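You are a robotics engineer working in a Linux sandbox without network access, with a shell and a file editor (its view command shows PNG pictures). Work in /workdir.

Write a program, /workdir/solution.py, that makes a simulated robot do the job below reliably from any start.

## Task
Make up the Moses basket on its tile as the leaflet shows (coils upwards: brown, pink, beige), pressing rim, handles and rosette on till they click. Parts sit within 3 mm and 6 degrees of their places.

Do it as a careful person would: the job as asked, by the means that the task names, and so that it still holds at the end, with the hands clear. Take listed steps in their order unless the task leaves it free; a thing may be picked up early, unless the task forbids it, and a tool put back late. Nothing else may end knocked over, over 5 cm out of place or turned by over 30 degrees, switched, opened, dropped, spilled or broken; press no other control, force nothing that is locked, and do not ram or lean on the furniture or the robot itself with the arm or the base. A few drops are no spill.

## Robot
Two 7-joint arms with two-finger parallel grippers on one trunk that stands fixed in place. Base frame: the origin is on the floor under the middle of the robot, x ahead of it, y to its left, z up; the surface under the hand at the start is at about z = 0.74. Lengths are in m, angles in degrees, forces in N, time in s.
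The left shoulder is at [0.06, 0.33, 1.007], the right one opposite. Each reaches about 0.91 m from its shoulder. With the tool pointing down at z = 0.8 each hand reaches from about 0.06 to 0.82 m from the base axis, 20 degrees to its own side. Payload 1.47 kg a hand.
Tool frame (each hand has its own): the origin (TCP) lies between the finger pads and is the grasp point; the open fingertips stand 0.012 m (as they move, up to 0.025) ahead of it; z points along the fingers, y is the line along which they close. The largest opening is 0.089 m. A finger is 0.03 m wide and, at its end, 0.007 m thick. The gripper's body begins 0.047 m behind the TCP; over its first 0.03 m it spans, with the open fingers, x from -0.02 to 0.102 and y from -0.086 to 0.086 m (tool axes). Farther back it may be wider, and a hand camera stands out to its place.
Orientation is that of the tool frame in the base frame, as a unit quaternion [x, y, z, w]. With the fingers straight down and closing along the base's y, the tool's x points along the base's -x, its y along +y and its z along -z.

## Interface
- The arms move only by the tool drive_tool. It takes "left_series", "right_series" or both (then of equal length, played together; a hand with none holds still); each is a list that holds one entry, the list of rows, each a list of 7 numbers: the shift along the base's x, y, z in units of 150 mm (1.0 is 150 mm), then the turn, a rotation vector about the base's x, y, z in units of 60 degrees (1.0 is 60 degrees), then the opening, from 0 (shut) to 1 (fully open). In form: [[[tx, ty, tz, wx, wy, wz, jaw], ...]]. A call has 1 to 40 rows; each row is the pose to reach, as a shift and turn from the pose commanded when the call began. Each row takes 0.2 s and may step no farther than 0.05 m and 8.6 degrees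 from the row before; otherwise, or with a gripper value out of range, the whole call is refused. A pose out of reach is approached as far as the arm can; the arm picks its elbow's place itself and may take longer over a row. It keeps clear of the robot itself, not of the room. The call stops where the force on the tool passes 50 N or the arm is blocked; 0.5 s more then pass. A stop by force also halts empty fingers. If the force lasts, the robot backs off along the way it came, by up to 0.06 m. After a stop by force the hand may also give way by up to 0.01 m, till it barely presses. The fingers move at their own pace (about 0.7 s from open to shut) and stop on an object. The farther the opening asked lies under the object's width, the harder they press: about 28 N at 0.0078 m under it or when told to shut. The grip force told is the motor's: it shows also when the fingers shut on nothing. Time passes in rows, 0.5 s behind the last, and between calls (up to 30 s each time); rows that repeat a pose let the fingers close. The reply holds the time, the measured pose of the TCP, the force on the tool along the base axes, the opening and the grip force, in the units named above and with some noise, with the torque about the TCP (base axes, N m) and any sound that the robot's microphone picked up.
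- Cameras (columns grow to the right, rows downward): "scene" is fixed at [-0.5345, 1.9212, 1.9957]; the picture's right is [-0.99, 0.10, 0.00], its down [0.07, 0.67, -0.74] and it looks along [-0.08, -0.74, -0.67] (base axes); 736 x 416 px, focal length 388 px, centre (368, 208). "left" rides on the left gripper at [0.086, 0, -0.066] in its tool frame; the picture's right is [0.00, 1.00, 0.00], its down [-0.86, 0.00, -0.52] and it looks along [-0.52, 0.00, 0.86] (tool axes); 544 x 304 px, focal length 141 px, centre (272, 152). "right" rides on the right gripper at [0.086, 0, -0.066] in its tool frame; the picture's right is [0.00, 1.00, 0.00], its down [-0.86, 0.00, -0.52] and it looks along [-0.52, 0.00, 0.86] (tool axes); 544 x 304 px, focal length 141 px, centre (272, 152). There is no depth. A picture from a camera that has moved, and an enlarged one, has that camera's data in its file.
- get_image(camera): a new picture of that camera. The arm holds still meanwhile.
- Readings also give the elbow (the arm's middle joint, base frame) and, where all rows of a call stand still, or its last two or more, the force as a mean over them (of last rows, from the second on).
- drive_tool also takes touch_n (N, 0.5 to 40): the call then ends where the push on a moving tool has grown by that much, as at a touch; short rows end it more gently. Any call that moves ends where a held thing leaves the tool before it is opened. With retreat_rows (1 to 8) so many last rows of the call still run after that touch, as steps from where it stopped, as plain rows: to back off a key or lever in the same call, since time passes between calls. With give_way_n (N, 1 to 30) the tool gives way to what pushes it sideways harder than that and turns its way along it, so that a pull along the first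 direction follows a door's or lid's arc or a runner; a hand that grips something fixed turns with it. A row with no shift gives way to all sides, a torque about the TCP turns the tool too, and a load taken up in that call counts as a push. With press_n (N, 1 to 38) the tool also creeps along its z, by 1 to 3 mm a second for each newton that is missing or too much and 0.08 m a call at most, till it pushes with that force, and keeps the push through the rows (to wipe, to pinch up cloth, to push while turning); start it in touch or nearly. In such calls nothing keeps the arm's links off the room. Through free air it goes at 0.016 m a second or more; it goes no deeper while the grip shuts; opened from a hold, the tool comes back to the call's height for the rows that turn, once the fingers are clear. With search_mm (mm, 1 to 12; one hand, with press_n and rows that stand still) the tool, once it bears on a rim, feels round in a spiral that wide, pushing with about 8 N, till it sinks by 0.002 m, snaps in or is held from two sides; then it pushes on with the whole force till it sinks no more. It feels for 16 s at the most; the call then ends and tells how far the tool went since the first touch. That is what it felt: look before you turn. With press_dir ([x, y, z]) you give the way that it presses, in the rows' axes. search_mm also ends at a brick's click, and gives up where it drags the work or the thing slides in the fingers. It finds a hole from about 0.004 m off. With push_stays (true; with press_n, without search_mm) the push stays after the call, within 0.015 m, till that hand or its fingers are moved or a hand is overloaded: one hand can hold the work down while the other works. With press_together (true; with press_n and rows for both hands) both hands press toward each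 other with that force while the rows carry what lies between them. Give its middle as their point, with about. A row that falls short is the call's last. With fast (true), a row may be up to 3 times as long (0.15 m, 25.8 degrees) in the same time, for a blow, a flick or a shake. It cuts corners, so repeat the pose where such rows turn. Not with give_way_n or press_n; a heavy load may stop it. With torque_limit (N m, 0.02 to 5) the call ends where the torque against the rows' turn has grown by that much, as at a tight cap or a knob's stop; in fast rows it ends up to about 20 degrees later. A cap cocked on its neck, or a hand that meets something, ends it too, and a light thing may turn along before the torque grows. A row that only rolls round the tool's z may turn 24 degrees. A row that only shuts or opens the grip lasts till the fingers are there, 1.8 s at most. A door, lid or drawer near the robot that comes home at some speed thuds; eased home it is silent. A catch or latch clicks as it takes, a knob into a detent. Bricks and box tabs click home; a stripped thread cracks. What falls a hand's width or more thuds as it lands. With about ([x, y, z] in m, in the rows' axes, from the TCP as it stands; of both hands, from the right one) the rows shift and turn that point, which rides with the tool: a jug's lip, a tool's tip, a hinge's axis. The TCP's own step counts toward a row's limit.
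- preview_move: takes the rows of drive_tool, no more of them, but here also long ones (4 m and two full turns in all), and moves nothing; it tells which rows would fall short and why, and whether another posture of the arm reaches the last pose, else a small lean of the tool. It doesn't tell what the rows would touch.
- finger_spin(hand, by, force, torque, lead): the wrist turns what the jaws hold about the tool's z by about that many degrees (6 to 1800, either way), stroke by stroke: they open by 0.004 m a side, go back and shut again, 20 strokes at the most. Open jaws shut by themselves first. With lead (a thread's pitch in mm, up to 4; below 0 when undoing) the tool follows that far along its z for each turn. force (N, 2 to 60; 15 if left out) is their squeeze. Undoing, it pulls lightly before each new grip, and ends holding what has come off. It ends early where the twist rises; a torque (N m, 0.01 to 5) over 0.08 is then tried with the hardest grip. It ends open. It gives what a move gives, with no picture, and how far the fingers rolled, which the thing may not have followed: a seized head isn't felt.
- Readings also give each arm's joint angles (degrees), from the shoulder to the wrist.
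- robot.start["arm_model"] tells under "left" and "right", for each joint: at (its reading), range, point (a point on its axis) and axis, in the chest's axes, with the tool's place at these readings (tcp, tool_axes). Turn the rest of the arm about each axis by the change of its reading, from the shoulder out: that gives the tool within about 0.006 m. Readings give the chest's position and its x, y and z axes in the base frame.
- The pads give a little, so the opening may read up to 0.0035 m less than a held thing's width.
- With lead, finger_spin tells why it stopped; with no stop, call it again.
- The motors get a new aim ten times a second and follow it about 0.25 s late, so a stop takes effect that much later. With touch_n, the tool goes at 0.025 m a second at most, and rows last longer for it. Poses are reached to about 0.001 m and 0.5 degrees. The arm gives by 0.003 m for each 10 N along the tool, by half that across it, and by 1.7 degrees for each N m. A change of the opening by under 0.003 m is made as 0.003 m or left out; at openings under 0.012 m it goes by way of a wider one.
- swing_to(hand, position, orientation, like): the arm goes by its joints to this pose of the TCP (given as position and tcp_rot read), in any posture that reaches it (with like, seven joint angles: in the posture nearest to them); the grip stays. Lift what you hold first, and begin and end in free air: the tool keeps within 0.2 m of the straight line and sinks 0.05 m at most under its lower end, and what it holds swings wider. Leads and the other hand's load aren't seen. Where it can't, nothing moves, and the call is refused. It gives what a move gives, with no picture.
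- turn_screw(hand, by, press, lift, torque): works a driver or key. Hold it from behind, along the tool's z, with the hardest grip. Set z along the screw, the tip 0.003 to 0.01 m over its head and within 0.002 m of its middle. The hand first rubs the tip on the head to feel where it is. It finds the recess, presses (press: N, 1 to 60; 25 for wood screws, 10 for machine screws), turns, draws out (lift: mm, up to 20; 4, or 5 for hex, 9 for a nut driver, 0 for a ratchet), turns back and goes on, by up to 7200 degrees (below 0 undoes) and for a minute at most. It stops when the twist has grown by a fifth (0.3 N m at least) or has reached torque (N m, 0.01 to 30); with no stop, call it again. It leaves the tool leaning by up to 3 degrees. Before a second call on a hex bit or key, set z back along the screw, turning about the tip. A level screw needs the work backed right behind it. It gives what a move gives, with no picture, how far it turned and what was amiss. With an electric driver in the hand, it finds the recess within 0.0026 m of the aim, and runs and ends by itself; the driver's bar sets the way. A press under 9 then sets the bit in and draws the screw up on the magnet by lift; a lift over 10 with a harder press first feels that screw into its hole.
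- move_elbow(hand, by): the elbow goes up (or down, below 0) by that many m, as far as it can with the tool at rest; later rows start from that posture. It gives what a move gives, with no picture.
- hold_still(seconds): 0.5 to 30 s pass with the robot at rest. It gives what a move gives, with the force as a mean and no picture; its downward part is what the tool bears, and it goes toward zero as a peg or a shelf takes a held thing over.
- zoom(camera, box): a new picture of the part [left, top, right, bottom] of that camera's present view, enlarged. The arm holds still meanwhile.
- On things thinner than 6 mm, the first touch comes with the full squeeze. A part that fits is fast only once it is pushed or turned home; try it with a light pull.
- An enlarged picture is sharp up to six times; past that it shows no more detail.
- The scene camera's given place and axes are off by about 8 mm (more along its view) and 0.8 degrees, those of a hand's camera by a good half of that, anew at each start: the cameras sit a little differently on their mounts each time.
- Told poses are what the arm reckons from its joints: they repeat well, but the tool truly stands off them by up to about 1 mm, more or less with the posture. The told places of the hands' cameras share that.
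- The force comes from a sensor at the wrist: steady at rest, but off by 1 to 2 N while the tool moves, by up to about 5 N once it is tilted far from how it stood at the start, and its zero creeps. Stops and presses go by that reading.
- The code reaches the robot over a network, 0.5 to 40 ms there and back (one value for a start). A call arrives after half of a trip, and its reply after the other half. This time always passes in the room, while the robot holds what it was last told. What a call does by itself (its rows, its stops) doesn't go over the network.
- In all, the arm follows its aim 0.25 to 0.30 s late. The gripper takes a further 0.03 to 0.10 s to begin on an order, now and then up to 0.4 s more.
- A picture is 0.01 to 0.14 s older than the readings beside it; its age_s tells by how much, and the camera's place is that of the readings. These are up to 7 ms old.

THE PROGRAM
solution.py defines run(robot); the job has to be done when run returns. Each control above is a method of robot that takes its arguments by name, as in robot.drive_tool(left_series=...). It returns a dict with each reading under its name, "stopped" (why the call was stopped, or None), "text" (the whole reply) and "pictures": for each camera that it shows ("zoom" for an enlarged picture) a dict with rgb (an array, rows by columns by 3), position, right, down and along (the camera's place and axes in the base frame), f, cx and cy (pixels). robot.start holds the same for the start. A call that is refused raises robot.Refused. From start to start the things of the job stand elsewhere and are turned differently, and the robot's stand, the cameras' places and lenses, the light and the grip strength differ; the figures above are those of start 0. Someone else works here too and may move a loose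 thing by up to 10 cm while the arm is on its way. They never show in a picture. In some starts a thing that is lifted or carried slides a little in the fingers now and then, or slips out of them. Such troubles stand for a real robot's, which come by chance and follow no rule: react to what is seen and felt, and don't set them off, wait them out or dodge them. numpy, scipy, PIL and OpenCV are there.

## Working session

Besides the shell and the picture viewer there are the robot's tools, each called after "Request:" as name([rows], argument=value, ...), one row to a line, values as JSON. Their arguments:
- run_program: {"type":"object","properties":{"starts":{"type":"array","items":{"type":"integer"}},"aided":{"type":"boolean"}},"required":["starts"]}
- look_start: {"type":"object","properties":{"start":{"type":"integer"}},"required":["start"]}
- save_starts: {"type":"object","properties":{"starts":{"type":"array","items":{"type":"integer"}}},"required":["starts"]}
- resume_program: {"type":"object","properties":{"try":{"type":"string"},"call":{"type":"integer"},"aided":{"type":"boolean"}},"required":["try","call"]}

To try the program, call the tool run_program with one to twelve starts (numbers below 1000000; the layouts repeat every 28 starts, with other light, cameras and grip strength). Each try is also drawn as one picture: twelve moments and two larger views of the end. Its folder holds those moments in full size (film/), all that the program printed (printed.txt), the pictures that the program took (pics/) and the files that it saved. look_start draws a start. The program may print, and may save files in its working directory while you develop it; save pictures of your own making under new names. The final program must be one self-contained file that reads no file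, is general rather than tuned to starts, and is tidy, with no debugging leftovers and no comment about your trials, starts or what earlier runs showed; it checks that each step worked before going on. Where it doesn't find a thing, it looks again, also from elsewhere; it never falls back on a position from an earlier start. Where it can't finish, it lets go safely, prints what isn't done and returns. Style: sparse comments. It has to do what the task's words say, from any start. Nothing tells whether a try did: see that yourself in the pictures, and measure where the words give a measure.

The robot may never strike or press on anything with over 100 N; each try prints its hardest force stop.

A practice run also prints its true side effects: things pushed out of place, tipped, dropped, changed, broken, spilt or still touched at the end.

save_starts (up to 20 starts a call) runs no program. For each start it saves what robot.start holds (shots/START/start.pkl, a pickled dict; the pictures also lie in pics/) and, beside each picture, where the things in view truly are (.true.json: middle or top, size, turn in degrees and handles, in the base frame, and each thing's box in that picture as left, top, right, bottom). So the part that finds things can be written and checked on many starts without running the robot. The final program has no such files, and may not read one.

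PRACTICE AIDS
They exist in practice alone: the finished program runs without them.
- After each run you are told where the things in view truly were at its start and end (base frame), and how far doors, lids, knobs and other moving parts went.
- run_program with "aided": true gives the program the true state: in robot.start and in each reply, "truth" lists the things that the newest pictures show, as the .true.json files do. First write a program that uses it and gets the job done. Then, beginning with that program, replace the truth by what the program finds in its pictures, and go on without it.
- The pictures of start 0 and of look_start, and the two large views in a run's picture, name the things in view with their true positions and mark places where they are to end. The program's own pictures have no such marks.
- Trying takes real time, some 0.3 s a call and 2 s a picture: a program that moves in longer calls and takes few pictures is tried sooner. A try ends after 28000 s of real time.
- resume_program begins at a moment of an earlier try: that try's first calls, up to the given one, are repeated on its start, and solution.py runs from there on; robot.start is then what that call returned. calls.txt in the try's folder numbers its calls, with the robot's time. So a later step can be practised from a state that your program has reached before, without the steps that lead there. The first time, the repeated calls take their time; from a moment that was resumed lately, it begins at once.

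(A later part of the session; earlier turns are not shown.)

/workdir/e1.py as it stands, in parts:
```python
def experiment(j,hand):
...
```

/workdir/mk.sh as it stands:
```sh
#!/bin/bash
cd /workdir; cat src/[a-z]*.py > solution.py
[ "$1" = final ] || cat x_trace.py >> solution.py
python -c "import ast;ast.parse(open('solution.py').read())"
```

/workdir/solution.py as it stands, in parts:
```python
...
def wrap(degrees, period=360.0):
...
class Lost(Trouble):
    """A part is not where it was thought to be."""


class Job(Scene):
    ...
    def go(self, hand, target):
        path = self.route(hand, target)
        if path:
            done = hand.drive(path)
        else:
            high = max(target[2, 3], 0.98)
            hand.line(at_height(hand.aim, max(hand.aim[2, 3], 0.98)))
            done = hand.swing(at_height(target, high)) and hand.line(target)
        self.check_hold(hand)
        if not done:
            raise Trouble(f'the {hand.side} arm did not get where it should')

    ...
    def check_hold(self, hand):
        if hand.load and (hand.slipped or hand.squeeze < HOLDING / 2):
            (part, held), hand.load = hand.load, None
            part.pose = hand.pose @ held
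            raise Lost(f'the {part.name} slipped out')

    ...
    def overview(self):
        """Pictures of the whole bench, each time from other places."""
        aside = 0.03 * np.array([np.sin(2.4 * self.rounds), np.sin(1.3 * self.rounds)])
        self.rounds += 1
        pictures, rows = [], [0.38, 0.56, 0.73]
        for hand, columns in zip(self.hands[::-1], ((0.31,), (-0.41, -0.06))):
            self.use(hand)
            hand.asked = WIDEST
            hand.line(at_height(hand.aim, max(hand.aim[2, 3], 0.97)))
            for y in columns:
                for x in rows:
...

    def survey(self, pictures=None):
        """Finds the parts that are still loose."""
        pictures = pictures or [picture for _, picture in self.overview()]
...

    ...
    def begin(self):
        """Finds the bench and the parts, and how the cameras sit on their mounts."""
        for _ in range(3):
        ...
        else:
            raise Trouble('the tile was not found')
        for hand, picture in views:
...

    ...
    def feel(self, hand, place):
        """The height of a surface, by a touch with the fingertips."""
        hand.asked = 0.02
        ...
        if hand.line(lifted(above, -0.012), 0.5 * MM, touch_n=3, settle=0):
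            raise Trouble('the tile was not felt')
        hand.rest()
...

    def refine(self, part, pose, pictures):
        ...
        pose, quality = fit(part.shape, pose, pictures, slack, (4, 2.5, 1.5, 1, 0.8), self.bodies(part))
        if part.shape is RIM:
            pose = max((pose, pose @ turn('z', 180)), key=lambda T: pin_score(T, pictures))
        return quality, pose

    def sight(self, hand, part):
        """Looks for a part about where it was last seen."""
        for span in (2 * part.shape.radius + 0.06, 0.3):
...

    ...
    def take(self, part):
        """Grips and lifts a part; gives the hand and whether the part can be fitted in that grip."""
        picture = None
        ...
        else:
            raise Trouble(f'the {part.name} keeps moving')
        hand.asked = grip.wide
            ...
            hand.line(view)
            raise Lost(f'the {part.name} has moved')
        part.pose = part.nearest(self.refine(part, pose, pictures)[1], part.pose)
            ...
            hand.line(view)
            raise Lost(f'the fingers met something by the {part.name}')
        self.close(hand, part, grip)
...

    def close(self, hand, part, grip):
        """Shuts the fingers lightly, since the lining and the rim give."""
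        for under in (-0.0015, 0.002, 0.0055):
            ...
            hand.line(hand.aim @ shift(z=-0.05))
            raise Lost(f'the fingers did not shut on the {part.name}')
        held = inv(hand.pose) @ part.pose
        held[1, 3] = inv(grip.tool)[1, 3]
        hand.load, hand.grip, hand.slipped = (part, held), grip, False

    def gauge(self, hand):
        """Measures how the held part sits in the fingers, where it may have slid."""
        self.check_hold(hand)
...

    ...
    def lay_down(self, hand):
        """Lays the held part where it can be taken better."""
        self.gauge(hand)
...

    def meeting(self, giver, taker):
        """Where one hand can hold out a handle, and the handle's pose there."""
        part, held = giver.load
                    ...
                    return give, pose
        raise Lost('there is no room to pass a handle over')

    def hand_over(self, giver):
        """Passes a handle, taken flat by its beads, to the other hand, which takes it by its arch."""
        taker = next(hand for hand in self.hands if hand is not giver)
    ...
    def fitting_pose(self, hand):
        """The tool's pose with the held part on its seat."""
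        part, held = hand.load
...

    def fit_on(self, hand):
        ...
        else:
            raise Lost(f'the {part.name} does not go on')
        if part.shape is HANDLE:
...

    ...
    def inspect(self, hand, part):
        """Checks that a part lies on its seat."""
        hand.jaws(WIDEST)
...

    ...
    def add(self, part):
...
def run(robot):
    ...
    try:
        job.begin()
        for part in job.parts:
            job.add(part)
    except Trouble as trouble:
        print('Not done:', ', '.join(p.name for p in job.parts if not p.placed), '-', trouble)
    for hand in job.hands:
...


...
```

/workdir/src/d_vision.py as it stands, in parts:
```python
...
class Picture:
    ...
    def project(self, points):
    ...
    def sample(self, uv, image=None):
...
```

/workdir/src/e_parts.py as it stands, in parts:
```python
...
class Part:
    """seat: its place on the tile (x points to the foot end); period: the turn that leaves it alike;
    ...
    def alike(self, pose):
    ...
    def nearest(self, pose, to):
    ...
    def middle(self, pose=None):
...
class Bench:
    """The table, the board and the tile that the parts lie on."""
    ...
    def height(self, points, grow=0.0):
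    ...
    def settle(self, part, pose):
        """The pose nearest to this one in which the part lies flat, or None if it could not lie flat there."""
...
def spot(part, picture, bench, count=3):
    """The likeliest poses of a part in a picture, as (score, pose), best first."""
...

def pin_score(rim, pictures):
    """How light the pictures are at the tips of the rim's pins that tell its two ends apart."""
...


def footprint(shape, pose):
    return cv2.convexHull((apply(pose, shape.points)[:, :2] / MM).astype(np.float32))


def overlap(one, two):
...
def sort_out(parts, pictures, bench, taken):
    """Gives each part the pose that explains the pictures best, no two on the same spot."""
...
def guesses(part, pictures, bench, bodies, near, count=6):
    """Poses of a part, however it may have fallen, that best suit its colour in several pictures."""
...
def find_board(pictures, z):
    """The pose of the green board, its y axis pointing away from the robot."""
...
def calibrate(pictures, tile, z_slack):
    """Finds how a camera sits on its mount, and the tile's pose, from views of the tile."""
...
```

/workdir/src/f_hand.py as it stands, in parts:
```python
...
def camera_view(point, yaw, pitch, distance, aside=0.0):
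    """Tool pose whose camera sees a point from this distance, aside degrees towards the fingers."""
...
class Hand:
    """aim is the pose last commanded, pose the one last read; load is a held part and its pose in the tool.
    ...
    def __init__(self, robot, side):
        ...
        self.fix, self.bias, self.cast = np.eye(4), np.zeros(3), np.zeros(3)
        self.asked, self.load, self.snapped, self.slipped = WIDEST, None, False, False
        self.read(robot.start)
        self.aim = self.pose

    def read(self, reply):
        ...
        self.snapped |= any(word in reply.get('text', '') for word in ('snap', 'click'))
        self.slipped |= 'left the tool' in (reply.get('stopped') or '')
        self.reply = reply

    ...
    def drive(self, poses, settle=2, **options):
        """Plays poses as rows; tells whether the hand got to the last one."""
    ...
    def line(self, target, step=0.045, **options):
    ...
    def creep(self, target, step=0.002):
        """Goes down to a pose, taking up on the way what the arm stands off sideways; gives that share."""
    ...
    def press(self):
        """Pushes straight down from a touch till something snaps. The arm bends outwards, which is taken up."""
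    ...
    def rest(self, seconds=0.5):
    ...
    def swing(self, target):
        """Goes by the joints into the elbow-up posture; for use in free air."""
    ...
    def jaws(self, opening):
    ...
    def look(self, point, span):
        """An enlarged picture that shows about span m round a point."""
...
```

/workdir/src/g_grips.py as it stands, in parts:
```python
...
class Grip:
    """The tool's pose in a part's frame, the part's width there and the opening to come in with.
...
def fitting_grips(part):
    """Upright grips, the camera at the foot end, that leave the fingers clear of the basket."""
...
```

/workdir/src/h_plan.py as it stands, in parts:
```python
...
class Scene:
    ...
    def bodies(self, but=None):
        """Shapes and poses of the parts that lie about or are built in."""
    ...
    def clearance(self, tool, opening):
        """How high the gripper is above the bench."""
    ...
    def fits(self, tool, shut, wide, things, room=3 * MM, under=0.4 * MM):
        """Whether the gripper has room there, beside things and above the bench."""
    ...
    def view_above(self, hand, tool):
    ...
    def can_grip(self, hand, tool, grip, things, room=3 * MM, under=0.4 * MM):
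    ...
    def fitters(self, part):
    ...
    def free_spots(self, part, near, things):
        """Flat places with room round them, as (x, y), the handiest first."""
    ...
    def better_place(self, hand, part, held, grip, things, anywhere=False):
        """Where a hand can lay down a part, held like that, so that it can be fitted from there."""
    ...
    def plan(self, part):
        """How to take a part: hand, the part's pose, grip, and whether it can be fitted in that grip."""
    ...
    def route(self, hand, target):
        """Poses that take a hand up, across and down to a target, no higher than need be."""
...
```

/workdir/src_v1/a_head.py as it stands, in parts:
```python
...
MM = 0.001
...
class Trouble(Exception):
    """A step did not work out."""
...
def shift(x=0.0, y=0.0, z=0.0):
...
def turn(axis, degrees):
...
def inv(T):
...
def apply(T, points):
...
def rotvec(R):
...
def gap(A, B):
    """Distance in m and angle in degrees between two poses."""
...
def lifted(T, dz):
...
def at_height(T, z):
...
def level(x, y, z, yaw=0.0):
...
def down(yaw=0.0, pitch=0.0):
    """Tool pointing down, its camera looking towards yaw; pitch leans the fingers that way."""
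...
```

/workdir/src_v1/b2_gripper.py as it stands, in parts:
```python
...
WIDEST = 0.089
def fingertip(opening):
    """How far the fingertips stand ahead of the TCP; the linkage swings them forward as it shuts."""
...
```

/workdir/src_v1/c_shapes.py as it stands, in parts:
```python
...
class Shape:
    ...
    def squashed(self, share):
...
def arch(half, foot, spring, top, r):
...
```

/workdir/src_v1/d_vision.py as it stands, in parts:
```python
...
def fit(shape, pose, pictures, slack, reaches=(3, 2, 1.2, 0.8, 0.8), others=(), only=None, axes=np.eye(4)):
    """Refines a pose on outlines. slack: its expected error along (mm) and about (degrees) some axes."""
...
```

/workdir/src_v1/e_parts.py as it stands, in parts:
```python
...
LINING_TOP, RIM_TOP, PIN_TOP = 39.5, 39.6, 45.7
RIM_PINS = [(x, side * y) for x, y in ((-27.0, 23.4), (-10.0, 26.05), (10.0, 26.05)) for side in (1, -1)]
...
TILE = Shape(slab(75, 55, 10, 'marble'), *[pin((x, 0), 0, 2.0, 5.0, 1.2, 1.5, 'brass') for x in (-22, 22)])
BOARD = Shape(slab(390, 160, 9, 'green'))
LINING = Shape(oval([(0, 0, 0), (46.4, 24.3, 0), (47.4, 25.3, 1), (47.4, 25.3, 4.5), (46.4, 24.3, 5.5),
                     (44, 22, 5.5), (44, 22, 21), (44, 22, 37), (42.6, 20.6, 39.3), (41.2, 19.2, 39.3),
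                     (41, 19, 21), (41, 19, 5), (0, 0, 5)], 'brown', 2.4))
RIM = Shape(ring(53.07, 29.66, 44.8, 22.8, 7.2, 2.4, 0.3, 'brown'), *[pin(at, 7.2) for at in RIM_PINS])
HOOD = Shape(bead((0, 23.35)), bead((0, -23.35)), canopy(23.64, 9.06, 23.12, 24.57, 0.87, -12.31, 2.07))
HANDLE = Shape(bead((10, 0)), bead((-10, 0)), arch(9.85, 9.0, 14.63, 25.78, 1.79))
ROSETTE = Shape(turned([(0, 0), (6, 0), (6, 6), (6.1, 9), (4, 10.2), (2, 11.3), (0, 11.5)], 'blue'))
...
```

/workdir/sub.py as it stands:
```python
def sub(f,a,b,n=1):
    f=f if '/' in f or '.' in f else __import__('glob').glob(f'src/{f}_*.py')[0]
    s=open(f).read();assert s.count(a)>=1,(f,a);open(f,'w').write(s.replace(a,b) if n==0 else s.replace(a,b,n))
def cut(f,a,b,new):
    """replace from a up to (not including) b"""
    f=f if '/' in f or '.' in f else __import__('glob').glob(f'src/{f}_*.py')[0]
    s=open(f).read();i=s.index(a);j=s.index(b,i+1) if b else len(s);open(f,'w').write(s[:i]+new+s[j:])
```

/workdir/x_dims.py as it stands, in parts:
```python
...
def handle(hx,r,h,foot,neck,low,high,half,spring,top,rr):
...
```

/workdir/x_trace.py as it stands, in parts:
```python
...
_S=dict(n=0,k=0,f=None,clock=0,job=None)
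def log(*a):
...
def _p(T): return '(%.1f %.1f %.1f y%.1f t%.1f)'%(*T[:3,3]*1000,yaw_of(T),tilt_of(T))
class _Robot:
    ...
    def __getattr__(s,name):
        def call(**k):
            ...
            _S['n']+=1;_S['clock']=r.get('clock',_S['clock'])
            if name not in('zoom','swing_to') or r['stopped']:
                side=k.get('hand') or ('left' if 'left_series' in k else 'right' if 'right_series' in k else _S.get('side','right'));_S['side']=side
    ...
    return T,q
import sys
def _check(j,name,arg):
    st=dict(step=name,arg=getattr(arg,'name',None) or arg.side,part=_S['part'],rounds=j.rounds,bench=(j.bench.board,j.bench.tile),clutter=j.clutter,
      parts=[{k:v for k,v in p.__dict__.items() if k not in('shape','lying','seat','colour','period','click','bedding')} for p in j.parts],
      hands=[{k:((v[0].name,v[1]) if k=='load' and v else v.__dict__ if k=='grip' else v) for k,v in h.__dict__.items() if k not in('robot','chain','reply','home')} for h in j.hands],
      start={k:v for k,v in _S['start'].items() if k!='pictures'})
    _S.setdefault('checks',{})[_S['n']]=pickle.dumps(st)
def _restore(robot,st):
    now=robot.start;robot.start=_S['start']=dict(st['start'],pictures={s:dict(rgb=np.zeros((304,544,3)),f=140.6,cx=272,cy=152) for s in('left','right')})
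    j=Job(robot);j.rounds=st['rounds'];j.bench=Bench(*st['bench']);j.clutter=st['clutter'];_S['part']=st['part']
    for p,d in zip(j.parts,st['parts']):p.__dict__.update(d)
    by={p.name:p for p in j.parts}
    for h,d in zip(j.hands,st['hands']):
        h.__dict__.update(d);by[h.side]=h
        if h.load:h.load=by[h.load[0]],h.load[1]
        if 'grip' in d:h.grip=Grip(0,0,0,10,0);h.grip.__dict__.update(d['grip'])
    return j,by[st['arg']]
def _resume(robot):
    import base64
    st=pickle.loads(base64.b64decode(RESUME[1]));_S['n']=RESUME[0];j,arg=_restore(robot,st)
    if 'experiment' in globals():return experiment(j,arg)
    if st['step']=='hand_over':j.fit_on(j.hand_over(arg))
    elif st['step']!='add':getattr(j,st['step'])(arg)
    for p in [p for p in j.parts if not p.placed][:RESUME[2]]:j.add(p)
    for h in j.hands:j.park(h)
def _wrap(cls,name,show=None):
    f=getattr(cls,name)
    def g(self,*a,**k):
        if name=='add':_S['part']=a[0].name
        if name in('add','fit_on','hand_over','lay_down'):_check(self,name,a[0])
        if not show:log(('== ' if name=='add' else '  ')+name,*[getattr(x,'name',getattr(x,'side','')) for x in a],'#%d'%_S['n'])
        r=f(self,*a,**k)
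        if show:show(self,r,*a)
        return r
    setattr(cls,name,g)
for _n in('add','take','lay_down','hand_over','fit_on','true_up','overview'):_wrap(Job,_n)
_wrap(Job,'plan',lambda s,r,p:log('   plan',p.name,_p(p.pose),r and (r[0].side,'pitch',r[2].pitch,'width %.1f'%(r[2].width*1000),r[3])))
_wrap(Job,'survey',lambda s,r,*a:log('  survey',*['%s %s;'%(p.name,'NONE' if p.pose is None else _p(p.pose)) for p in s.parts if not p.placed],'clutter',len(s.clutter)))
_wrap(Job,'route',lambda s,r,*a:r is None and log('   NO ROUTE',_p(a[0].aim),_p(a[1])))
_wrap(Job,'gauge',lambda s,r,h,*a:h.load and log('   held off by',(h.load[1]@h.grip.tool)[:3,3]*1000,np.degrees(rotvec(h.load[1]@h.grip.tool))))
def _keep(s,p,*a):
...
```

```bash
cd /workdir; cat > src/i_job.py <<'E'
# ---------------------------------------------------------------- getting about and looking

HOLDING = 0.7
SIDES = [(270, 12, 0.2, -6), (180, -15, 0.22, -12), (90, 12, 0.2, -6), (180, 15, 0.2, -4), (20, 5, 0.2, -6)]
TILE_SIDES = [(270, 0, 0.17, 0), (270, -10, 0.15, -20), (180, -25, 0.16, -6),
              (180, 0, 0.17, 0), (90, -15, 0.28, -16), (90, 0, 0.17, 0)]


def lose(part, why):
    part.lost, part.placed = True, False
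    return Trouble(f'the {part.name} {why}')


class Looker(Scene):
    def __init__(self, robot):
        super().__init__([Hand(robot, 'right'), Hand(robot, 'left')])
        self.rounds = 0

    def go(self, hand, target):
        for _ in range(2):
            path = self.route(hand, target)
            if path:
                done = hand.drive(path)
            else:
                hand.line(at_height(hand.aim, max(hand.aim[2, 3], 0.95)))
                done = hand.swing(at_height(target, max(target[2, 3], 0.95))) and hand.line(target)
            self.check_hold(hand)
            if done:
                return
        raise Trouble(f'the {hand.side} arm did not get where it should')

    def park(self, hand):
        if gap(hand.aim, hand.home)[0] > 0.01:
            hand.line(at_height(hand.aim, max(hand.aim[2, 3], 0.97)))
            if not hand.swing(hand.home):
                self.go(hand, hand.home)

    def use(self, hand):
        for other in self.hands:
            if other is not hand:
                self.park(other)

    def check_hold(self, hand):
        if hand.load and hand.squeeze < HOLDING / 2:
            (part, held), hand.load = hand.load, None
            part.pose = hand.pose @ held
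            raise lose(part, 'slipped out')

    def overview(self):
        """Pictures of the whole bench, each time from other places."""
        aside = 0.03 * np.array([np.sin(2.4 * self.rounds), np.sin(1.3 * self.rounds)])
        self.rounds += 1
        pictures, rows = [], [0.38, 0.56, 0.73]
        for hand, columns in zip(self.hands[::-1], ((0.31,), (-0.41, -0.06))):
            self.use(hand)
            hand.line(at_height(hand.aim, max(hand.aim[2, 3], 0.97)))
            hand.asked = WIDEST
            hand.line(hand.aim)
            for y in columns:
                for x in rows:
                    point = np.r_[np.add((x, y), aside), 0.75]
                    if hand.swing(camera_view(point, 180, -15, 0.33, -16)):
                        hand.rest()
                        pictures.append((hand, hand.look(point, 0.31)))
                rows.reverse()
        return pictures

    def around(self, point, span, sides, hand=None):
        """Pictures of a point from several sides, each given as for camera_view."""
        hand = hand or min(self.hands, key=lambda h: np.linalg.norm(point - h.chain.shoulder))
        self.use(hand)
        hand.line(at_height(hand.aim, max(hand.aim[2, 3], 0.87)))
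        hand.asked, pictures, things = WIDEST, [], self.things()
        for yaw, pitch, distance, aside in sides:
            views = (camera_view(point, yaw + more, pitch + lean, distance, aside)
                     for lean in (0, 15, -15, -30, -45) for more in (0, 30, -30, 60, -60))
            view = next((T for T in views if self.fits(T, WIDEST, WIDEST, things, 0.015, 0.015) and hand.reaches(T)), None)
            if view is not None:
                self.go(hand, view)
                pictures.append(hand.look(point, span))
        return pictures

    def find_tile(self, pictures, board):
        slab_ = Part('tile', TILE, 'white', (0, 0, 0))
        found = [r for picture in pictures for r in spot(slab_, picture, Bench(board), 1)]
        return slab_.nearest(max(found, key=lambda r: r[0])[1], board) if found else None

    def begin(self):
        """Finds the bench and the parts, and how the cameras sit on their mounts."""
        for _ in range(3):
            views = self.overview()
            pictures = [picture for _, picture in views]
            board = find_board(pictures, 0.75)
            tile = None if board is None else self.find_tile(pictures, board)
            if tile is not None:
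                self.bench = Bench(board, tile)
                if all(self.true_up(hand) for hand in self.hands):
                    break
        else:
            raise Trouble('the tile was not found')
        for hand, picture in views:
            picture.camera = shift(*hand.bias) @ picture.told @ hand.fix
        board = find_board(pictures, self.bench.tile[2, 3] + TILE.low[2])
        board = self.bench.board if board is None else board
        board = fit(BOARD, board, pictures, (5, 5, 0.01, 0.01, 0.01, 1), (8, 5, 3, 2), only=('green',))[0]
        self.bench = Bench(board, self.bench.tile)
        self.survey(pictures)

    def true_up(self, hand):
        """Calibrates a hand's camera on the tile, and feels how high the tile is."""
        first = hand is self.hands[0]
        pictures = self.around(self.bench.tile[:3, 3], 0.19, TILE_SIDES, hand)
        if len(pictures) < 3:
            return False
        hand.fix, tile, quality = calibrate(pictures, self.bench.tile, (5 if first else 0.5) * MM)
        places = [tile @ shift(x, -0.03) @ down(180) for x in (0, -0.03, -0.055)]
        place = next((T for T in places if hand.reaches(lifted(T, 0.024), lifted(T, 0.08))), None)
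        if quality > 0.6 and place is not None:
            hand.fix, tile, quality = calibrate(pictures, at_height(tile, self.feel(hand, place)), 0.1 * MM)
        if first:
            self.bench.tile = tile
        elif quality > 0.6:
            more = np.clip(self.bench.tile[:3, 3] - tile[:3, 3], -3 * MM, 3 * MM)
            hand.bias, hand.aim = hand.bias + more, shift(*more) @ hand.aim
            hand.rest()
        return quality > 0.6

    def feel(self, hand, place):
        """The height of a surface, by a touch with the fingertips."""
        hand.asked = 0.02
        above = lifted(place, fingertip(hand.asked) + 0.006)
        self.go(hand, lifted(above, 0.05))
        hand.line(above)
        if hand.line(lifted(above, -0.012), 0.5 * MM, touch_n=3, settle=0):
            raise Trouble('the tile was not felt')
        hand.rest()
        z = hand.pose[2, 3] - fingertip(hand.opening)
        hand.line(lifted(above, 0.06))
        return z

    def survey(self, pictures=None, but=None):
        """Finds the parts that are still loose."""
        pictures = pictures or [picture for _, picture in self.overview()]
        known = [part for part in self.parts if part.placed or part is but]
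        loose = [part for part in self.parts if part not in known]
        taken = [footprint(part.shape, part.pose) for part in known]
        for part, pose in zip(loose, sort_out(loose, pictures, self.bench, taken)):
            part.pose, part.lost = pose, pose is None

    def refine(self, part, pose, pictures):
        """Fits a loose part's outline, lying flat if that suits; gives the quality and the pose."""
        others, reaches = self.bodies(part), (4, 2.5, 1.5, 1, 0.8)
        if part.shape is RIM:
            pose = max(part.shape.both_ways(pose), key=lambda T: pin_score(T, pictures))
        best, quality = fit(part.shape, pose, pictures, (3, 3, 1.5, 4, 4, 8), reaches, others)
        flat = self.bench.settle(part, best)
        if flat is not None:
            flat, other = fit(part.shape, flat, pictures, (3, 3, 0.1, 0.2, 0.2, 8), reaches[1:], others)
            if other > quality - 0.12:
                best, quality = part.nearest(flat, best), max(quality, other)
        if part.shape is RIM:
            best = max((best, best @ turn('z', 180)), key=lambda T: pin_score(T, pictures))
        return quality, best

    def sight(self, hand, part):
        """Looks for a part about where it was last seen."""
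        others, span = [footprint(*body) for body in self.bodies(part)], 2 * part.shape.radius + 0.06

        def spots(picture):
            return [pose for score, pose in spot(part, picture, self.bench, 4)
                    if score > 0.35 and not any(overlap(footprint(part.shape, pose), area) for area in others)]

        def tries():
            picture = hand.look(part.middle(), span)
            yield picture, [part.pose] + spots(picture)[:2]
            for pose in spots(hand.look(part.middle(), 0.3)):
                yield hand.look(part.middle(pose), span), [pose]

        for picture, poses in tries():
            quality, pose = max((self.refine(part, T, [picture]) for T in poses), key=lambda r: r[0])
            if quality > 0.6:
                part.pose = part.nearest(pose, part.pose)
                return picture
        raise lose(part, 'is not where it was')

    def hunt(self, part, near):
        """Looks from several sides for a part that may have fallen anyhow near a point."""
        near = np.r_[near[:2], min(near[2], self.bench.tile[2, 3] + 0.015)]
        pictures, others = self.around(near, 0.26, SIDES), self.bodies(part)
        if len(pictures) < 2:
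            return False
        poses = [self.seat(part)] * int(np.linalg.norm(near - self.bench.tile[:3, 3]) < 0.12)
        poses += guesses(part, pictures, self.bench, others, near)
        found = [fit(part.shape, T, pictures, (4, 4, 4, 10, 10, 10), (4, 2.5, 1.5, 1), others) for T in poses]
        if not found or max(quality for _, quality in found) < 0.55:
            return False
        part.pose, part.lost = max(found, key=lambda r: r[1])[0], False
        part.placed = self.seated(part, part.pose)
        if part.placed:
            part.pose = part.nearest(part.pose, self.seat(part))
        return True

    def seated(self, part, pose):
        distance, angle = gap(part.nearest(pose, self.seat(part)), self.seat(part))
        return distance < 3 * MM and angle < 6

    def find(self, part):
        """Looks for a lost part where it was, then all over the bench, then at the basket."""
        if part.pose is not None and self.hunt(part, part.middle()):
            return
        self.survey()
        if not (part.pose is not None and self.hunt(part, part.middle())
                or self.hunt(part, self.bench.tile[:3, 3])):
            raise lose(part, 'was not found')

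    def carry_along(self, motion):
        self.bench.tile = motion @ self.bench.tile
        for part in self.parts:
            if part.placed:
                part.pose = motion @ part.pose

    def follow(self, hand):
        """Measures anew, with this hand's camera, what the next part goes on; tells whether it is there."""
        built = self.built()
        shape, pose = built[4 if len(built) > 4 else 0] if built else (TILE, self.bench.tile)
        others = [body for body in built if body[0] is not shape]
        others += [(hand.load[0].shape, hand.pose @ hand.load[1])] if hand.load else []
        picture = hand.look(apply(pose, shape.middle), 0.14 if built else 0.22)
        seen, quality = fit(shape, pose, [picture], (2, 2, 0.01, 0.01, 0.01, 2), others=others,
                            only=None if built else ('marble',))
        if quality > 0.55:
            self.carry_along(seen @ inv(pose))
        return quality > 0.55

    def find_basket(self):
        """Finds the tile anew, with the basket on it."""
        pictures = [picture for _, picture in self.overview()]
        tile = self.find_tile(pictures, self.bench.board)
        if tile is None:
            raise Trouble('the tile was not found')
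        self.carry_along(at_height(tile, self.bench.tile[2, 3]) @ inv(self.bench.tile))
        close = self.around(self.bench.tile[:3, 3], 0.2, SIDES[:3])
        tile = fit(TILE, self.bench.tile, close, (5, 5, 0.01, 0.01, 0.01, 5), (8, 4, 2, 1, 0.8), self.built(), ('marble',))[0]
        self.carry_along(tile @ inv(self.bench.tile))
        for part in self.parts[:4] if not self.parts[4].placed else ():
            if part.placed and fit(part.shape, self.seat(part), close, (2, 2, 0.5, 1, 1, 3), others=self.bodies(part))[1] < 0.4:
                lose(part, 'has come off')
        self.survey(pictures)


# ---------------------------------------------------------------- the job

SEARCH = [[(0, 0, 0), (1, 0, 0), (-1, 0, 0), (0, 0.9, 0), (0, -0.9, 0)],
          [(0, 0, 0), (0.8, 0.7, 0), (-0.8, -0.7, 0), (0.8, -0.7, 0), (-0.8, 0.7, 0), (1.8, 0, 0), (-1.8, 0, 0)],
          [(0, 0, 1.5), (0, 0, -1.5), (1, 0, 1.5), (-1, 0, -1.5), (1, 0, -1.5), (-1, 0, 1.5)],
          [(1.7, 0.9, 0), (-1.7, -0.9, 0), (1.7, -0.9, 0), (-1.7, 0.9, 0), (0, 1.7, 0), (0, -1.7, 0),
           (2.7, 0, 0), (-2.7, 0, 0)]]


class Job(Looker):
    def __init__(self, robot):
        super().__init__(robot)
        self.shaken, self.retaken = False, []

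    # ---- taking a part

    def approach(self, part):
        """Brings a hand over a part; gives the hand, the grip, whether it leads to the seat, and a picture."""
        for again in range(4):
            way = self.plan(part)
            if way is None:
                self.failed = []
                raise lose(part, 'lies where it cannot be gripped')
            hand, part.pose, grip, ready = way
            planned = part.pose @ grip.tool
            self.use(hand)
            hand.asked = WIDEST
            self.go(hand, self.view_above(hand, planned))
            picture = self.sight(hand, part)
            tool = part.pose @ grip.tool
            distance, angle = gap(tool, planned)
            if (distance < 0.0015 and angle < 2) or (
                    (ready or again) and distance < 0.03 and angle < 25
                    and self.can_grip(hand, tool, grip, self.things(part), 1.5 * MM, -0.5 * MM)):
                return hand, grip, ready, picture
        raise lose(part, 'keeps moving')

    def take(self, part):
        """Grips and lifts a part; gives the hand and whether the part can be fitted in that grip."""
        hand, grip, ready, picture = self.approach(part)
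        view, tool, hand.asked = hand.aim, part.pose @ grip.tool, grip.wide
        back = fingertip(grip.width) - apply(inv(grip.tool), part.shape.points)[:, 2].min() + 0.012
        back = min(back, 0.05)
        hand.line(tool @ shift(z=-back), 0.03)
        pictures = [picture, hand.look(part.middle(), 2 * part.shape.radius + 0.02)]
        quality, pose = self.refine(part, part.pose, pictures[1:])
        if quality < 0.45 or gap(pose, part.pose)[0] > 0.006 or gap(pose, part.pose)[1] > 20:
            hand.line(view)
            raise lose(part, 'has moved')
        part.pose = part.nearest(self.refine(part, pose, pictures)[1], part.pose)
        tool = part.pose @ grip.tool
        hand.line(tool @ shift(z=0.006 - back), settle=0)
        try:
            self.reach_down(hand, part, grip)
            self.close(hand, part, grip)
        except Trouble:
            self.failed.append(tool)
            hand.line(hand.aim @ shift(z=-back), 0.01)
            self.survey(but=part)
            raise
        self.gauge(hand, (2, 0.5, 0.2, 1.5, 2, 3))
        hand.first_hold = hand.load[1]
        hand.line(lifted(hand.aim, 0.03), 0.01)
        self.check_hold(hand)
        return hand, ready

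    def reach_down(self, hand, part, grip):
        """Brings the open fingers round a part. Near the bench they feel for it, which gives the part's height."""
        tool = part.pose @ grip.tool
        room, left = self.clearance(tool, grip.wide), self.clearance(tool, grip.width)
        if left > 0.005:
            hand.line(tool, 0.003, touch_n=5)
            error = hand.pose[2, 3] - tool[2, 3]
        else:
            hand.line(lifted(tool, 0.003 - room), 0.003, touch_n=4, settle=0)
            hand.line(lifted(tool, -0.003 - room), 0.6 * MM, touch_n=2)
            error = hand.pose[2, 3] - tool[2, 3] + room
        self.note('reach', round(error / MM, 1), 'left', round(left / MM, 1))
        if error > 0.0025 or np.linalg.norm((hand.pose - tool)[:2, 3]) > 0.004:
            raise Trouble(f'the fingers met something by the {part.name}')
        if left <= 0.005:
            error = max(error, -0.0015)
            part.pose = lifted(part.pose, error)
            hand.line(lifted(tool, error - (left if part.shape is HANDLE else max(left - 0.004, min(left, 0)))), 0.002)

    def close(self, hand, part, grip):
        """Shuts the fingers lightly, since the lining and the rim give."""
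        firm = 0.004 if part.shape in (HOOD, ROSETTE) else 0.002
        for under in (-0.0015, firm, firm + 0.0035):
            hand.jaws(grip.width - under)
            if hand.squeeze > HOLDING and under > 0:
                break
        if hand.squeeze < HOLDING or hand.opening > grip.width + 0.005 or hand.opening < MM:
            hand.jaws(grip.wide)
            raise Trouble(f'the fingers did not shut on the {part.name}')
        held = inv(hand.pose) @ part.pose
        held[1, 3] += (inv(grip.tool) - held)[1, 3]
        hand.load, hand.grip = (part, held), grip

    def gauge(self, hand, slack=(0.7, 0.5, 1.0, 0.7, 4, 1.5)):
        """Measures how the held part sits in the fingers, where it may have slid."""
        self.check_hold(hand)
        part, held = hand.load
        shape, others = part.shape, self.bodies()
        if shape in (LINING, RIM) and hand.grip.width > 0.04:
            shape = shape.squashed(min(1.0, hand.opening / hand.grip.width))
        picture = hand.look(part.middle(hand.pose @ held), 2 * shape.radius + 0.025)
        tool, pads = picture.tool, picture.tool @ shift(z=fingertip(hand.opening) - 0.004)
        pose, quality = fit(shape, tool @ held, [picture], slack, others=others, axes=pads)
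        slid, better = fit(shape, pose, [picture], (3, 0.5, 4, 1.5, 10, 4), (7, 4, 2.5, 1.5, 1, 0.8), others, axes=pads)
        if better > max(quality + 0.1, 0.65):
            pose, quality = slid, better
        if shape in (HOOD, HANDLE):
            beads, good = fit(shape, pose, [picture], (slack[0], 0.5, 0.01, 0.01, 0.01, 1), (1, 0.8), others, ('wood',), pads)
            pose = beads if good > 0.6 else pose
        if quality > 0.3:
            hand.load = part, inv(tool) @ pose

    def let_go(self, hand, spare=0.008):
        part, held = hand.load
        part.pose, hand.load, self.failed = hand.pose @ held, None, []
        hand.jaws(hand.opening + spare)

    def lay_down(self, hand):
        """Lays the held part where it can be taken better."""
        self.use(hand)
        self.gauge(hand)
        (part, held), things = hand.load, self.things()
        pose = self.better_place(hand, part, held, hand.grip, things)
        if pose is None:
            pose = self.better_place(hand, part, held, hand.grip, things, anywhere=True)
        if pose is None:
            return self.put_back(hand)
        tool = pose @ inv(held)
        self.go(hand, lifted(tool, 0.014))
        hand.line(lifted(tool, -0.001), 0.001, touch_n=2)
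        self.check_hold(hand)
        self.let_go(hand)
        part.pose = pose
        hand.line(hand.aim @ shift(z=-0.015), 0.005, settle=0)
        hand.line(lifted(hand.aim, 0.045), 0.02)

    def put_back(self, hand):
        """Sets the held part down on a free spot, however it is held."""
        part, held = hand.load
        spots = self.free_spots(part, hand.pose[:2, 3], self.things())
        places = (shift(*xy - part.middle(hand.aim @ held)[:2]) @ hand.aim for xy in spots)
        self.go(hand, next((T for T in places if hand.reaches(T)), hand.aim))
        hand.line(at_height(hand.aim, self.bench.table), 0.002, touch_n=2)
        self.let_go(hand)
        hand.line(hand.aim @ shift(z=-0.05), 0.01)
        part.lost = True

    def meeting(self, giver, taker):
        """Where one hand can hold out a handle, and the handle's pose there."""
        part, held = giver.load
        grip, things = fitting_grips(part)[0], self.things()
        for rise, x, y, yaw in itertools.product((0.06, 0.09, 0.13), (0.40, 0.44, 0.36), (0, 0.08, -0.08),
                                                 (0, 20, -20)):
            give = shift(x, y, self.bench.table + rise) @ down(yaw - 90 * giver.outward, 35)
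            for pose in part.alike(give @ held):
                take = pose @ grip.tool
                if (giver.reaches(give) and taker.reaches(take, take @ shift(z=-0.08))
                        and self.fits(give, 0.028, 0.04, things, 0.01, 0.01)
                        and self.fits(take, 0.0, 0.02, things, 0.01, 0.01)):
                    return give, pose
        raise Trouble('there is no room to pass a handle over')

    def hand_over(self, giver):
        """Passes a handle, taken flat by its beads, to the other hand, which takes it by its arch."""
        taker = next(hand for hand in self.hands if hand is not giver)
        part = giver.load[0]
        grip = fitting_grips(part)[0]
        give, pose = self.meeting(giver, taker)
        self.go(giver, give)
        taker.asked = 0.06
        self.go(taker, lifted(pose @ grip.tool @ shift(z=-0.08), 0.1))
        taker.line(pose @ grip.tool @ shift(z=-0.04))
        try:
            giver.rest()
            self.gauge(giver)
            pose = part.nearest(giver.pose @ giver.load[1], pose)
            picture = taker.look(part.middle(pose), 0.05)
            seen, quality = fit(HANDLE, pose, [picture], (1, 1, 1, 1, 1, 1), only=('brown',))
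            part.pose = seen if quality > 0.7 else pose
            taker.asked, tool = grip.wide, part.pose @ grip.tool
            taker.line(tool @ shift(z=-0.022))
            taker.line(tool, 0.002, touch_n=3)
            self.close(taker, part, grip)
        except Trouble:
            taker.line(taker.aim @ shift(z=-0.04))
            self.park(taker)
            raise
        self.let_go(giver, 0.012)
        giver.line(giver.aim @ shift(z=-0.05), 0.02)
        self.park(giver)
        return taker

    # ---- fitting a part

    def fitting_pose(self, hand):
        """The tool's pose with the held part on its seat."""
        part, held = hand.load
        seat = self.seat(part)
        return min((T @ inv(held) for T in part.alike(seat)), key=lambda T: gap(T, seat @ down(180))[1])

    def fit_on(self, hand):
        part = hand.load[0]
        over = part.entry + (0.016 if part.bedding else 0.007)
        self.go(hand, lifted(self.fitting_pose(hand), over + 0.007))
        hand.snapped, slack = False, (0.7, 0.5, 1.0, 0.7, 4, 1.5)
        for misses in SEARCH:
            hand.line(lifted(self.fitting_pose(hand), over), 0.005)
            self.gauge(hand, slack)
            self.shaken = not self.follow(hand)
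            if self.shaken:
                raise Trouble('the basket has moved')
            self.check_slide(hand)
            shorts = []
            for x, y, yaw in misses:
                seat = self.seat(part)
                shorts.append(self.lower(hand, seat @ level(x * MM, y * MM, 0, yaw) @ inv(seat) @ self.fitting_pose(hand)))
                if shorts[-1] is None:
                    return self.release(hand)
            hand.load = part, shift(z=max(shorts[-3:]) - part.entry) @ hand.load[1]
            slack = (2, 0.5, 0.05, 0.7, 4, 1.5)
        raise Trouble(f'the {part.name} does not go on')

    def check_slide(self, hand):
        """A part that has slid in the fingers is taken anew, unless a touch can tell how far."""
        part, held = hand.load
        distance, angle = gap(held @ hand.grip.tool, np.eye(4))
        slid = part.bedding and gap(held, hand.first_hold)[0] > 1.5 * MM
        if (slid or angle > 15 or distance > 0.009) and self.retaken.count(part) < 2:
            self.retaken.append(part)
            raise Trouble(f'the {part.name} has slid in the fingers')

    def lower(self, hand, target):
        """Lowers the held part onto its seat. If it does not go on, lifts it off and gives how short it stopped."""
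        part = hand.load[0]
        start, end = lifted(target, part.entry + 0.002), lifted(target, -0.002)
        if part.bedding:
            end = at_height(target, self.bench.tile[2, 3] + (PIN_TOP + 1.5) * MM + fingertip(hand.opening))
            start = at_height(start, max(start[2, 3], end[2, 3] + MM))
        arrived = hand.line(hand.creep(start) @ end, MM, touch_n=2.0)
        self.check_hold(hand)
        if arrived and not part.bedding:
            self.gauge(hand, (0.5, 0.5, 4, 0.7, 4, 1.5))
        short = (hand.pose @ hand.load[1])[2, 3] - self.seat(part)[2, 3]
        self.note('short', round(short / MM, 1), 'of', round(part.entry / MM, 1), 'off',
                  (inv(self.seat(part)) @ hand.pose @ hand.load[1])[:2, 3] / MM)
        if short < part.entry - 0.0025 or (arrived and part.bedding):
            return None
        hand.line(at_height(hand.aim, max(start[2, 3], hand.pose[2, 3] + 0.001) + 0.002), 0.002)
        return short

    def release(self, hand):
        part = hand.load[0]
        if part.shape is HANDLE:
            hand.press()
        self.let_go(hand)
        part.pose, part.clicked = self.seat(part), hand.snapped
        hand.line(lifted(hand.aim, 0.045), 0.008)
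        self.inspect(hand, part)

    def press_home(self, part):
        """Presses on a part till it clicks: on the rim's four middle pins, on the rosette, or holding a handle."""
        grip = {RIM: Grip(0, 13.2, 45), ROSETTE: Grip(0, 11.5, 0), HANDLE: fitting_grips(part)[0]}[part.shape]
        hand = min(self.fitters(part), key=lambda h: gap(h.aim, part.pose)[0])
        if gap(hand.aim, part.pose)[0] > 0.1:
            self.use(hand)
            self.go(hand, lifted(self.seat(part) @ grip.tool, 0.05))
            self.inspect(hand, part)
        tool = min((T @ grip.tool for T in part.alike(part.pose)), key=lambda T: gap(T, self.seat(part) @ grip.tool)[1])
        hand.asked, hand.snapped = grip.wide if part.shape is HANDLE else grip.width, False
        hand.line(lifted(tool, 0.025))
        if part.shape is HANDLE:
            hand.line(hand.creep(lifted(tool, 0.02), 0.004) @ tool, 0.002, touch_n=3)
            hand.jaws(0.0)
            hand.press()
            hand.jaws(grip.wide)
        elif not hand.line(hand.creep(lifted(tool, 0.005), 0.004) @ lifted(tool, -0.003), 0.0007, touch_n=3):
            hand.press()
        part.clicked = hand.snapped
        hand.line(lifted(hand.aim, 0.04), 0.008)
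        self.inspect(hand, part)

    def inspect(self, hand, part):
        """Checks that a part lies on its seat."""
        hand.jaws(WIDEST)
        part.placed = False
        self.shaken = not self.follow(hand) and not part.clicked
        seat = self.seat(part)
        picture = hand.look(part.middle(seat), 2 * part.shape.radius + 0.025)
        pose, quality = fit(part.shape, seat, [picture], (2, 2, 0.02, 0.05, 0.05, 3),
                            others=self.built() + [(TILE, self.bench.tile)])
        self.note('seated', part.name, (inv(seat) @ pose)[:3, 3] / MM, np.degrees(rotvec(inv(seat) @ pose)), quality)
        enough = 0.35 if part.bedding else 0.5 if part.shape in (HOOD, HANDLE, ROSETTE) else 0.6
        if quality > enough and self.seated(part, pose):
            part.pose, part.placed = pose, True
        elif part.clicked:
            part.pose, part.placed = seat, True
        else:
            part.pose = seat
            raise lose(part, 'is not on its seat')

    def note(self, *words):
        pass

    def empty_hands(self):
        for hand in self.hands:
            if hand.load:
                self.lay_down(hand)

    def step(self):
        """Does the next thing that the leaflet's first unfinished part needs."""
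        self.empty_hands()
        if self.shaken:
            self.find_basket()
            self.shaken = False
        part = self.unfinished()[0]
        if part.lost:
            self.find(part)
        if not part.placed:
            hand, ready = self.take(part)
            if ready:
                self.fit_on(self.hand_over(hand) if hand.grip is PASSING_GRIP else hand)
        elif part.click:
            self.press_home(part)

    def unfinished(self):
        return [part for part in self.parts if not part.placed or part.click and not part.clicked]

    def work(self):
        self.begin()
        tries, why = {part: 0 for part in self.parts}, 'it would not go'
        while self.unfinished():
            part = self.unfinished()[0]
            tries[part] += 1
            if tries[part] > 10:
                raise Trouble(why)
            try:
                self.step()
            except Trouble as trouble:
                why = trouble
                self.note('TROUBLE', trouble)


def run(robot):
    job = Job(robot)
    try:
        job.work()
    except Trouble as trouble:
        print('Not done:', ', '.join(part.name for part in job.unfinished()), '-', trouble)
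    for step in [job.empty_hands] + [lambda hand=hand: job.park(hand) for hand in job.hands]:
        try:
            step()
        except Trouble as trouble:
            print('While clearing away,', trouble)
E
python - <<'E'
from sub import *
sub('i',"""        if part.shape is RIM:
            pose = max(part.shape.both_ways(pose), key=lambda T: pin_score(T, pictures))
""","""        if part.shape is RIM:
            pose = rim_way(pose, pictures)
""")
sub('i',"""            best = max((best, best @ turn('z', 180)), key=lambda T: pin_score(T, pictures))
""","""            best = rim_way(best, pictures)
""")
cut('e',"def pin_score(","def footprint(",'''def rim_way(rim, pictures):
    """The rim's pose, or that turned about, by which has light where the pins at its two ends should be."""
    def light(pose):
        tips = apply(pose, [(x * MM, y * MM, 0.0117) for x, y in RIM_PINS if abs(x) > 20])
        return sum(np.log(p.sample(p.project(tips)[None], cv2.blur(p.rgb, (3, 3))) + 8).sum() for p in pictures)

    return max((rim, rim @ turn('z', 180)), key=light)


''')
sub('i',"""        held[1, 3] += (inv(grip.tool) - held)[1, 3]
        hand.load, hand.grip = (part, held), grip""","""        held[1, 3] = inv(grip.tool)[1, 3]
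        hand.load, hand.grip, hand.first_hold = (part, held), grip, held""")
sub('i',"""        if part.shape is RIM:
            pose = rim_way(pose, pictures)
        best,""","""        best,""")
sub('f',"""        self.asked, self.load, self.snapped, self.slipped = WIDEST, None, False, False
""","""        self.asked, self.snapped = WIDEST, False
        self.load = self.grip = self.first_hold = None
""")
sub('f',"""        self.slipped |= 'left the tool' in (reply.get('stopped') or '')
""","")
E
grep -n "left = \|hand.line(lifted(tool, error" src/i_job.py
```

```text
318:        room, left = self.clearance(tool, grip.wide), self.clearance(tool, grip.width)
332:            hand.line(lifted(tool, error - (left if part.shape is HANDLE else max(left - 0.004, min(left, 0)))), 0.002)
```

```bash
cd /workdir; python - <<'E'
from sub import *
sub('i',"error - (left if part.shape is HANDLE else max(left - 0.004, min(left, 0)))","error - min(left, 1.2 * MM if part.shape is HANDLE else 0)")
sub('i',"""        part.pose, part.lost = max(found, key=lambda r: r[1])[0], False
""","""        pose = max(found, key=lambda r: r[1])[0]
        part.pose, part.lost = rim_way(pose, pictures) if part.shape is RIM else pose, False
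""")
sub('i',"""        self.begin()
        tries, why""","""        tries, why""")
sub('i',"""        job.work()
""","""        job.begin()
        job.work()
""")
x='x_trace.py'
sub(x,"""            if name not in('zoom','swing_to') or r['stopped']:""","""            if 'truth' in r:_truth(r['truth'])
            if name not in('zoom','swing_to') or r['stopped']:""")
cut(x,"import sys\n",None,'''import sys
_N={'lining':'hessian lining','brown coil':'brown twine coil','pink coil':'pink twine coil','beige coil':'beige twine coil','rim':'pinned rim','mattress':'oval mattress','quilt':'gingham quilt','pillow':'tiny pillow','hood':'gingham hood','first handle':'twine handle','second handle':'twine handle','rosette':'ribbon rosette'}
def _truth(things):
    if isinstance(things,dict):things=things.get('things',[])
    _S['now']=things;last=_S.setdefault('true',{});j=_S['job']
    for t in things:
        k=t['name']
        if k=='twine handle':
            hs=[p for p in j.parts if 'handle' in p.name];at=lambda p:next((h.pose[:3,3] for h in j.hands if h.load and h.load[0] is p),np.full(3,9.) if p.pose is None else p.middle())
            k=min(hs,key=lambda p:np.linalg.norm(at(p)-t['centre'])).name
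        v=np.r_[np.array(t['centre'])*1000,t['yaw'],t['tilt']]
        if k in last and np.abs(v-last[k]).max()>1.1 and not any(h.load and k in(_N[h.load[0].name],h.load[0].name) for h in j.hands):log('   TRUE',k,v)
        last[k]=v
def _verdict(j):
    last=_S.get('true',{});t=last.get('small marble tile')
    if t is None:return
    T=level(t[0]*MM,t[1]*MM,.759,t[3]);out=[]
    for p in j.parts:
        v=last.get(p.name,last.get(_N[p.name]))
        if v is not None:
            d=(apply(inv(T),v[:3]*MM)-p.middle(p.seat))*1000;out.append('%s %.0f,%.0f,%.0f y%.0f t%.0f'%(p.name[:6],*d,wrap(v[3]-t[3],p.period if p.period>30 else 1e-9),v[4]))
    log('VERDICT tile',t,'|','; '.join(out))
def _check(j):
    st=dict(rounds=j.rounds,bench=(j.bench.board,j.bench.tile),
      parts=[{k:v for k,v in p.__dict__.items() if k in('pose','lost','placed','clicked')} for p in j.parts],
      hands=[{k:((v[0].name,v[1]) if k=='load' and v else v.__dict__ if k=='grip' and v else v) for k,v in h.__dict__.items() if k not in('robot','chain','reply','home')} for h in j.hands],
      start={k:v for k,v in _S['start'].items() if k not in('pictures','truth')})
    _S.setdefault('checks',{})[_S['n']]=pickle.dumps(st)
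def _restore(robot,st):
    robot.start=_S['start']=dict(st['start'],pictures={s:dict(rgb=np.zeros((304,544,3)),f=140.6,cx=272,cy=152) for s in('left','right')})
    j=Job(robot);j.rounds=st['rounds'];j.bench=Bench(*st['bench'])
    for p,d in zip(j.parts,st['parts']):p.__dict__.update(d)
    by={p.name:p for p in j.parts}
    for h,d in zip(j.hands,st['hands']):
        h.__dict__.update(d)
        if h.load:h.load=by[h.load[0]],h.load[1]
        if d['grip']:h.grip=Grip(0,0,10);h.grip.__dict__.update(d['grip'])
    return j
def _resume(robot):
    import base64
    st=pickle.loads(base64.b64decode(RESUME[1]));_S['n']=RESUME[0];j=_restore(robot,st)
    if 'experiment' in globals():return experiment(j)
    j.parts[:]=j.parts[:max(5,j.parts.index(j.unfinished()[0])+RESUME[2])] if RESUME[2]>=99 else j.parts
    stop=j.parts.index(j.unfinished()[0])+RESUME[2];f=j.unfinished
    j.unfinished=lambda:[p for p in f() if j.parts.index(p)<stop]
    try:j.work()
    except Trouble as t:print('Not done',t)
    for h in j.hands:j.park(h)
def _wrap(cls,name,show=None):
    f=getattr(cls,name)
    def g(self,*a,**k):
        if name=='step':_S['part']=self.unfinished()[0].name;_check(self);log('== step',_S['part'],'#%d'%_S['n'])
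        elif not show:log('  '+name,*[getattr(x,'name',getattr(x,'side','')) for x in a],'#%d'%_S['n'])
        r=f(self,*a,**k)
        if show:show(self,r,*a)
        return r
    setattr(cls,name,g)
for _n in('step','take','lay_down','hand_over','fit_on','true_up','overview','press_home','put_back','find_basket'):_wrap(Job,_n)
_wrap(Job,'plan',lambda s,r,p:log('   plan',p.name,_p(p.pose),r and (r[0].side,'pitch',r[2].pitch,'width %.1f'%(r[2].width*1000),r[3])))
_wrap(Job,'survey',lambda s,r,*a:log('  survey',*['%s %s;'%(p.name,'NONE' if p.pose is None else _p(p.pose)) for p in s.parts if not p.placed],'bias',s.hands[1].bias*1000))
_wrap(Job,'route',lambda s,r,*a:r is None and log('   NO ROUTE',_p(a[0].aim),_p(a[1])))
_wrap(Job,'gauge',lambda s,r,h,*a:h.load and log('   held off by',(h.load[1]@h.grip.tool)[:3,3]*1000,np.degrees(rotvec(h.load[1]@h.grip.tool))))
_hunt=Job.hunt
def _h(s,part,near):
    n=_S['n'];others=[(p.name,p.pose) for p in s.parts if p.pose is not None and p is not part];log('  hunt',part.name,near*1000,'#%d'%n)
    r=_hunt(s,part,near);log('  HUNT',part.name,r and _p(part.pose),r and part.middle()*1000,'true',_S.get('true',{}).get(part.name,_S.get('true',{}).get(_N[part.name])))
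    _S.setdefault('hunts',[]).append(dict(part=part.name,near=near,others=others,placed=[p.name for p in s.parts if p.placed and p is not part],bench=(s.bench.board,s.bench.tile),pics=[k for k in _S['pics'] if k>n],found=r and part.pose,true=_S.get('true',{}).get(part.name,_S.get('true',{}).get(_N[part.name]))))
    return r
Job.hunt=_h
def _keep(s,p,*a):
    p.n=_S['n'];_S.setdefault('pics',{})[p.n]=dict(p.__dict__,rgb=None,side=s.side,truth=_S.get('now'))
_wrap(Hand,'look',_keep)
Job.note=lambda s,*w:log('  NOTE',*w)
_init=Job.__init__
def _i(s,r):_init(s,r);_S['job']=s
Job.__init__=_i
_run=run
def run(robot):
    t=_time.process_time()
    _S['start']=robot.start
    try:(_resume if 'RESUME' in globals() else _run)(_Robot(robot))
    except Exception:log(_tb.format_exc());print(_tb.format_exc()[-600:])
    j=_S['job'];_verdict(j);log('END cpu %.0f'%(_time.process_time()-t),'clock',_S['clock'],'calls',_S['n'])
    pickle.dump(dict(hunts=_S.get('hunts'),checks=_S.get('checks'),ims=_S.get('ims'),fits=_S.get('fits'),pics=_S.get('pics'),fix={h.side:h.fix for h in j.hands},bench=j.bench and (j.bench.board,j.bench.tile),poses={p.name:p.pose for p in j.parts}),open('dbg.pkl','wb'))
''')
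sub(x,"    j.parts[:]=j.parts[:max(5,j.parts.index(j.unfinished()[0])+RESUME[2])] if RESUME[2]>=99 else j.parts\n","")
E
./mk.sh; python -m pyflakes solution.py 2>&1 | head; python -c "import pylint" ; grep -n "middle_of\|clutter\|Lost\|VIEW\b" solution.py
```

```text
python3.13: No module named pyflakesTraceback (most recent call last):
  File "<string>", line 1, in <module>
    import pylint
ModuleNotFoundError: No module named 'pylint'
```

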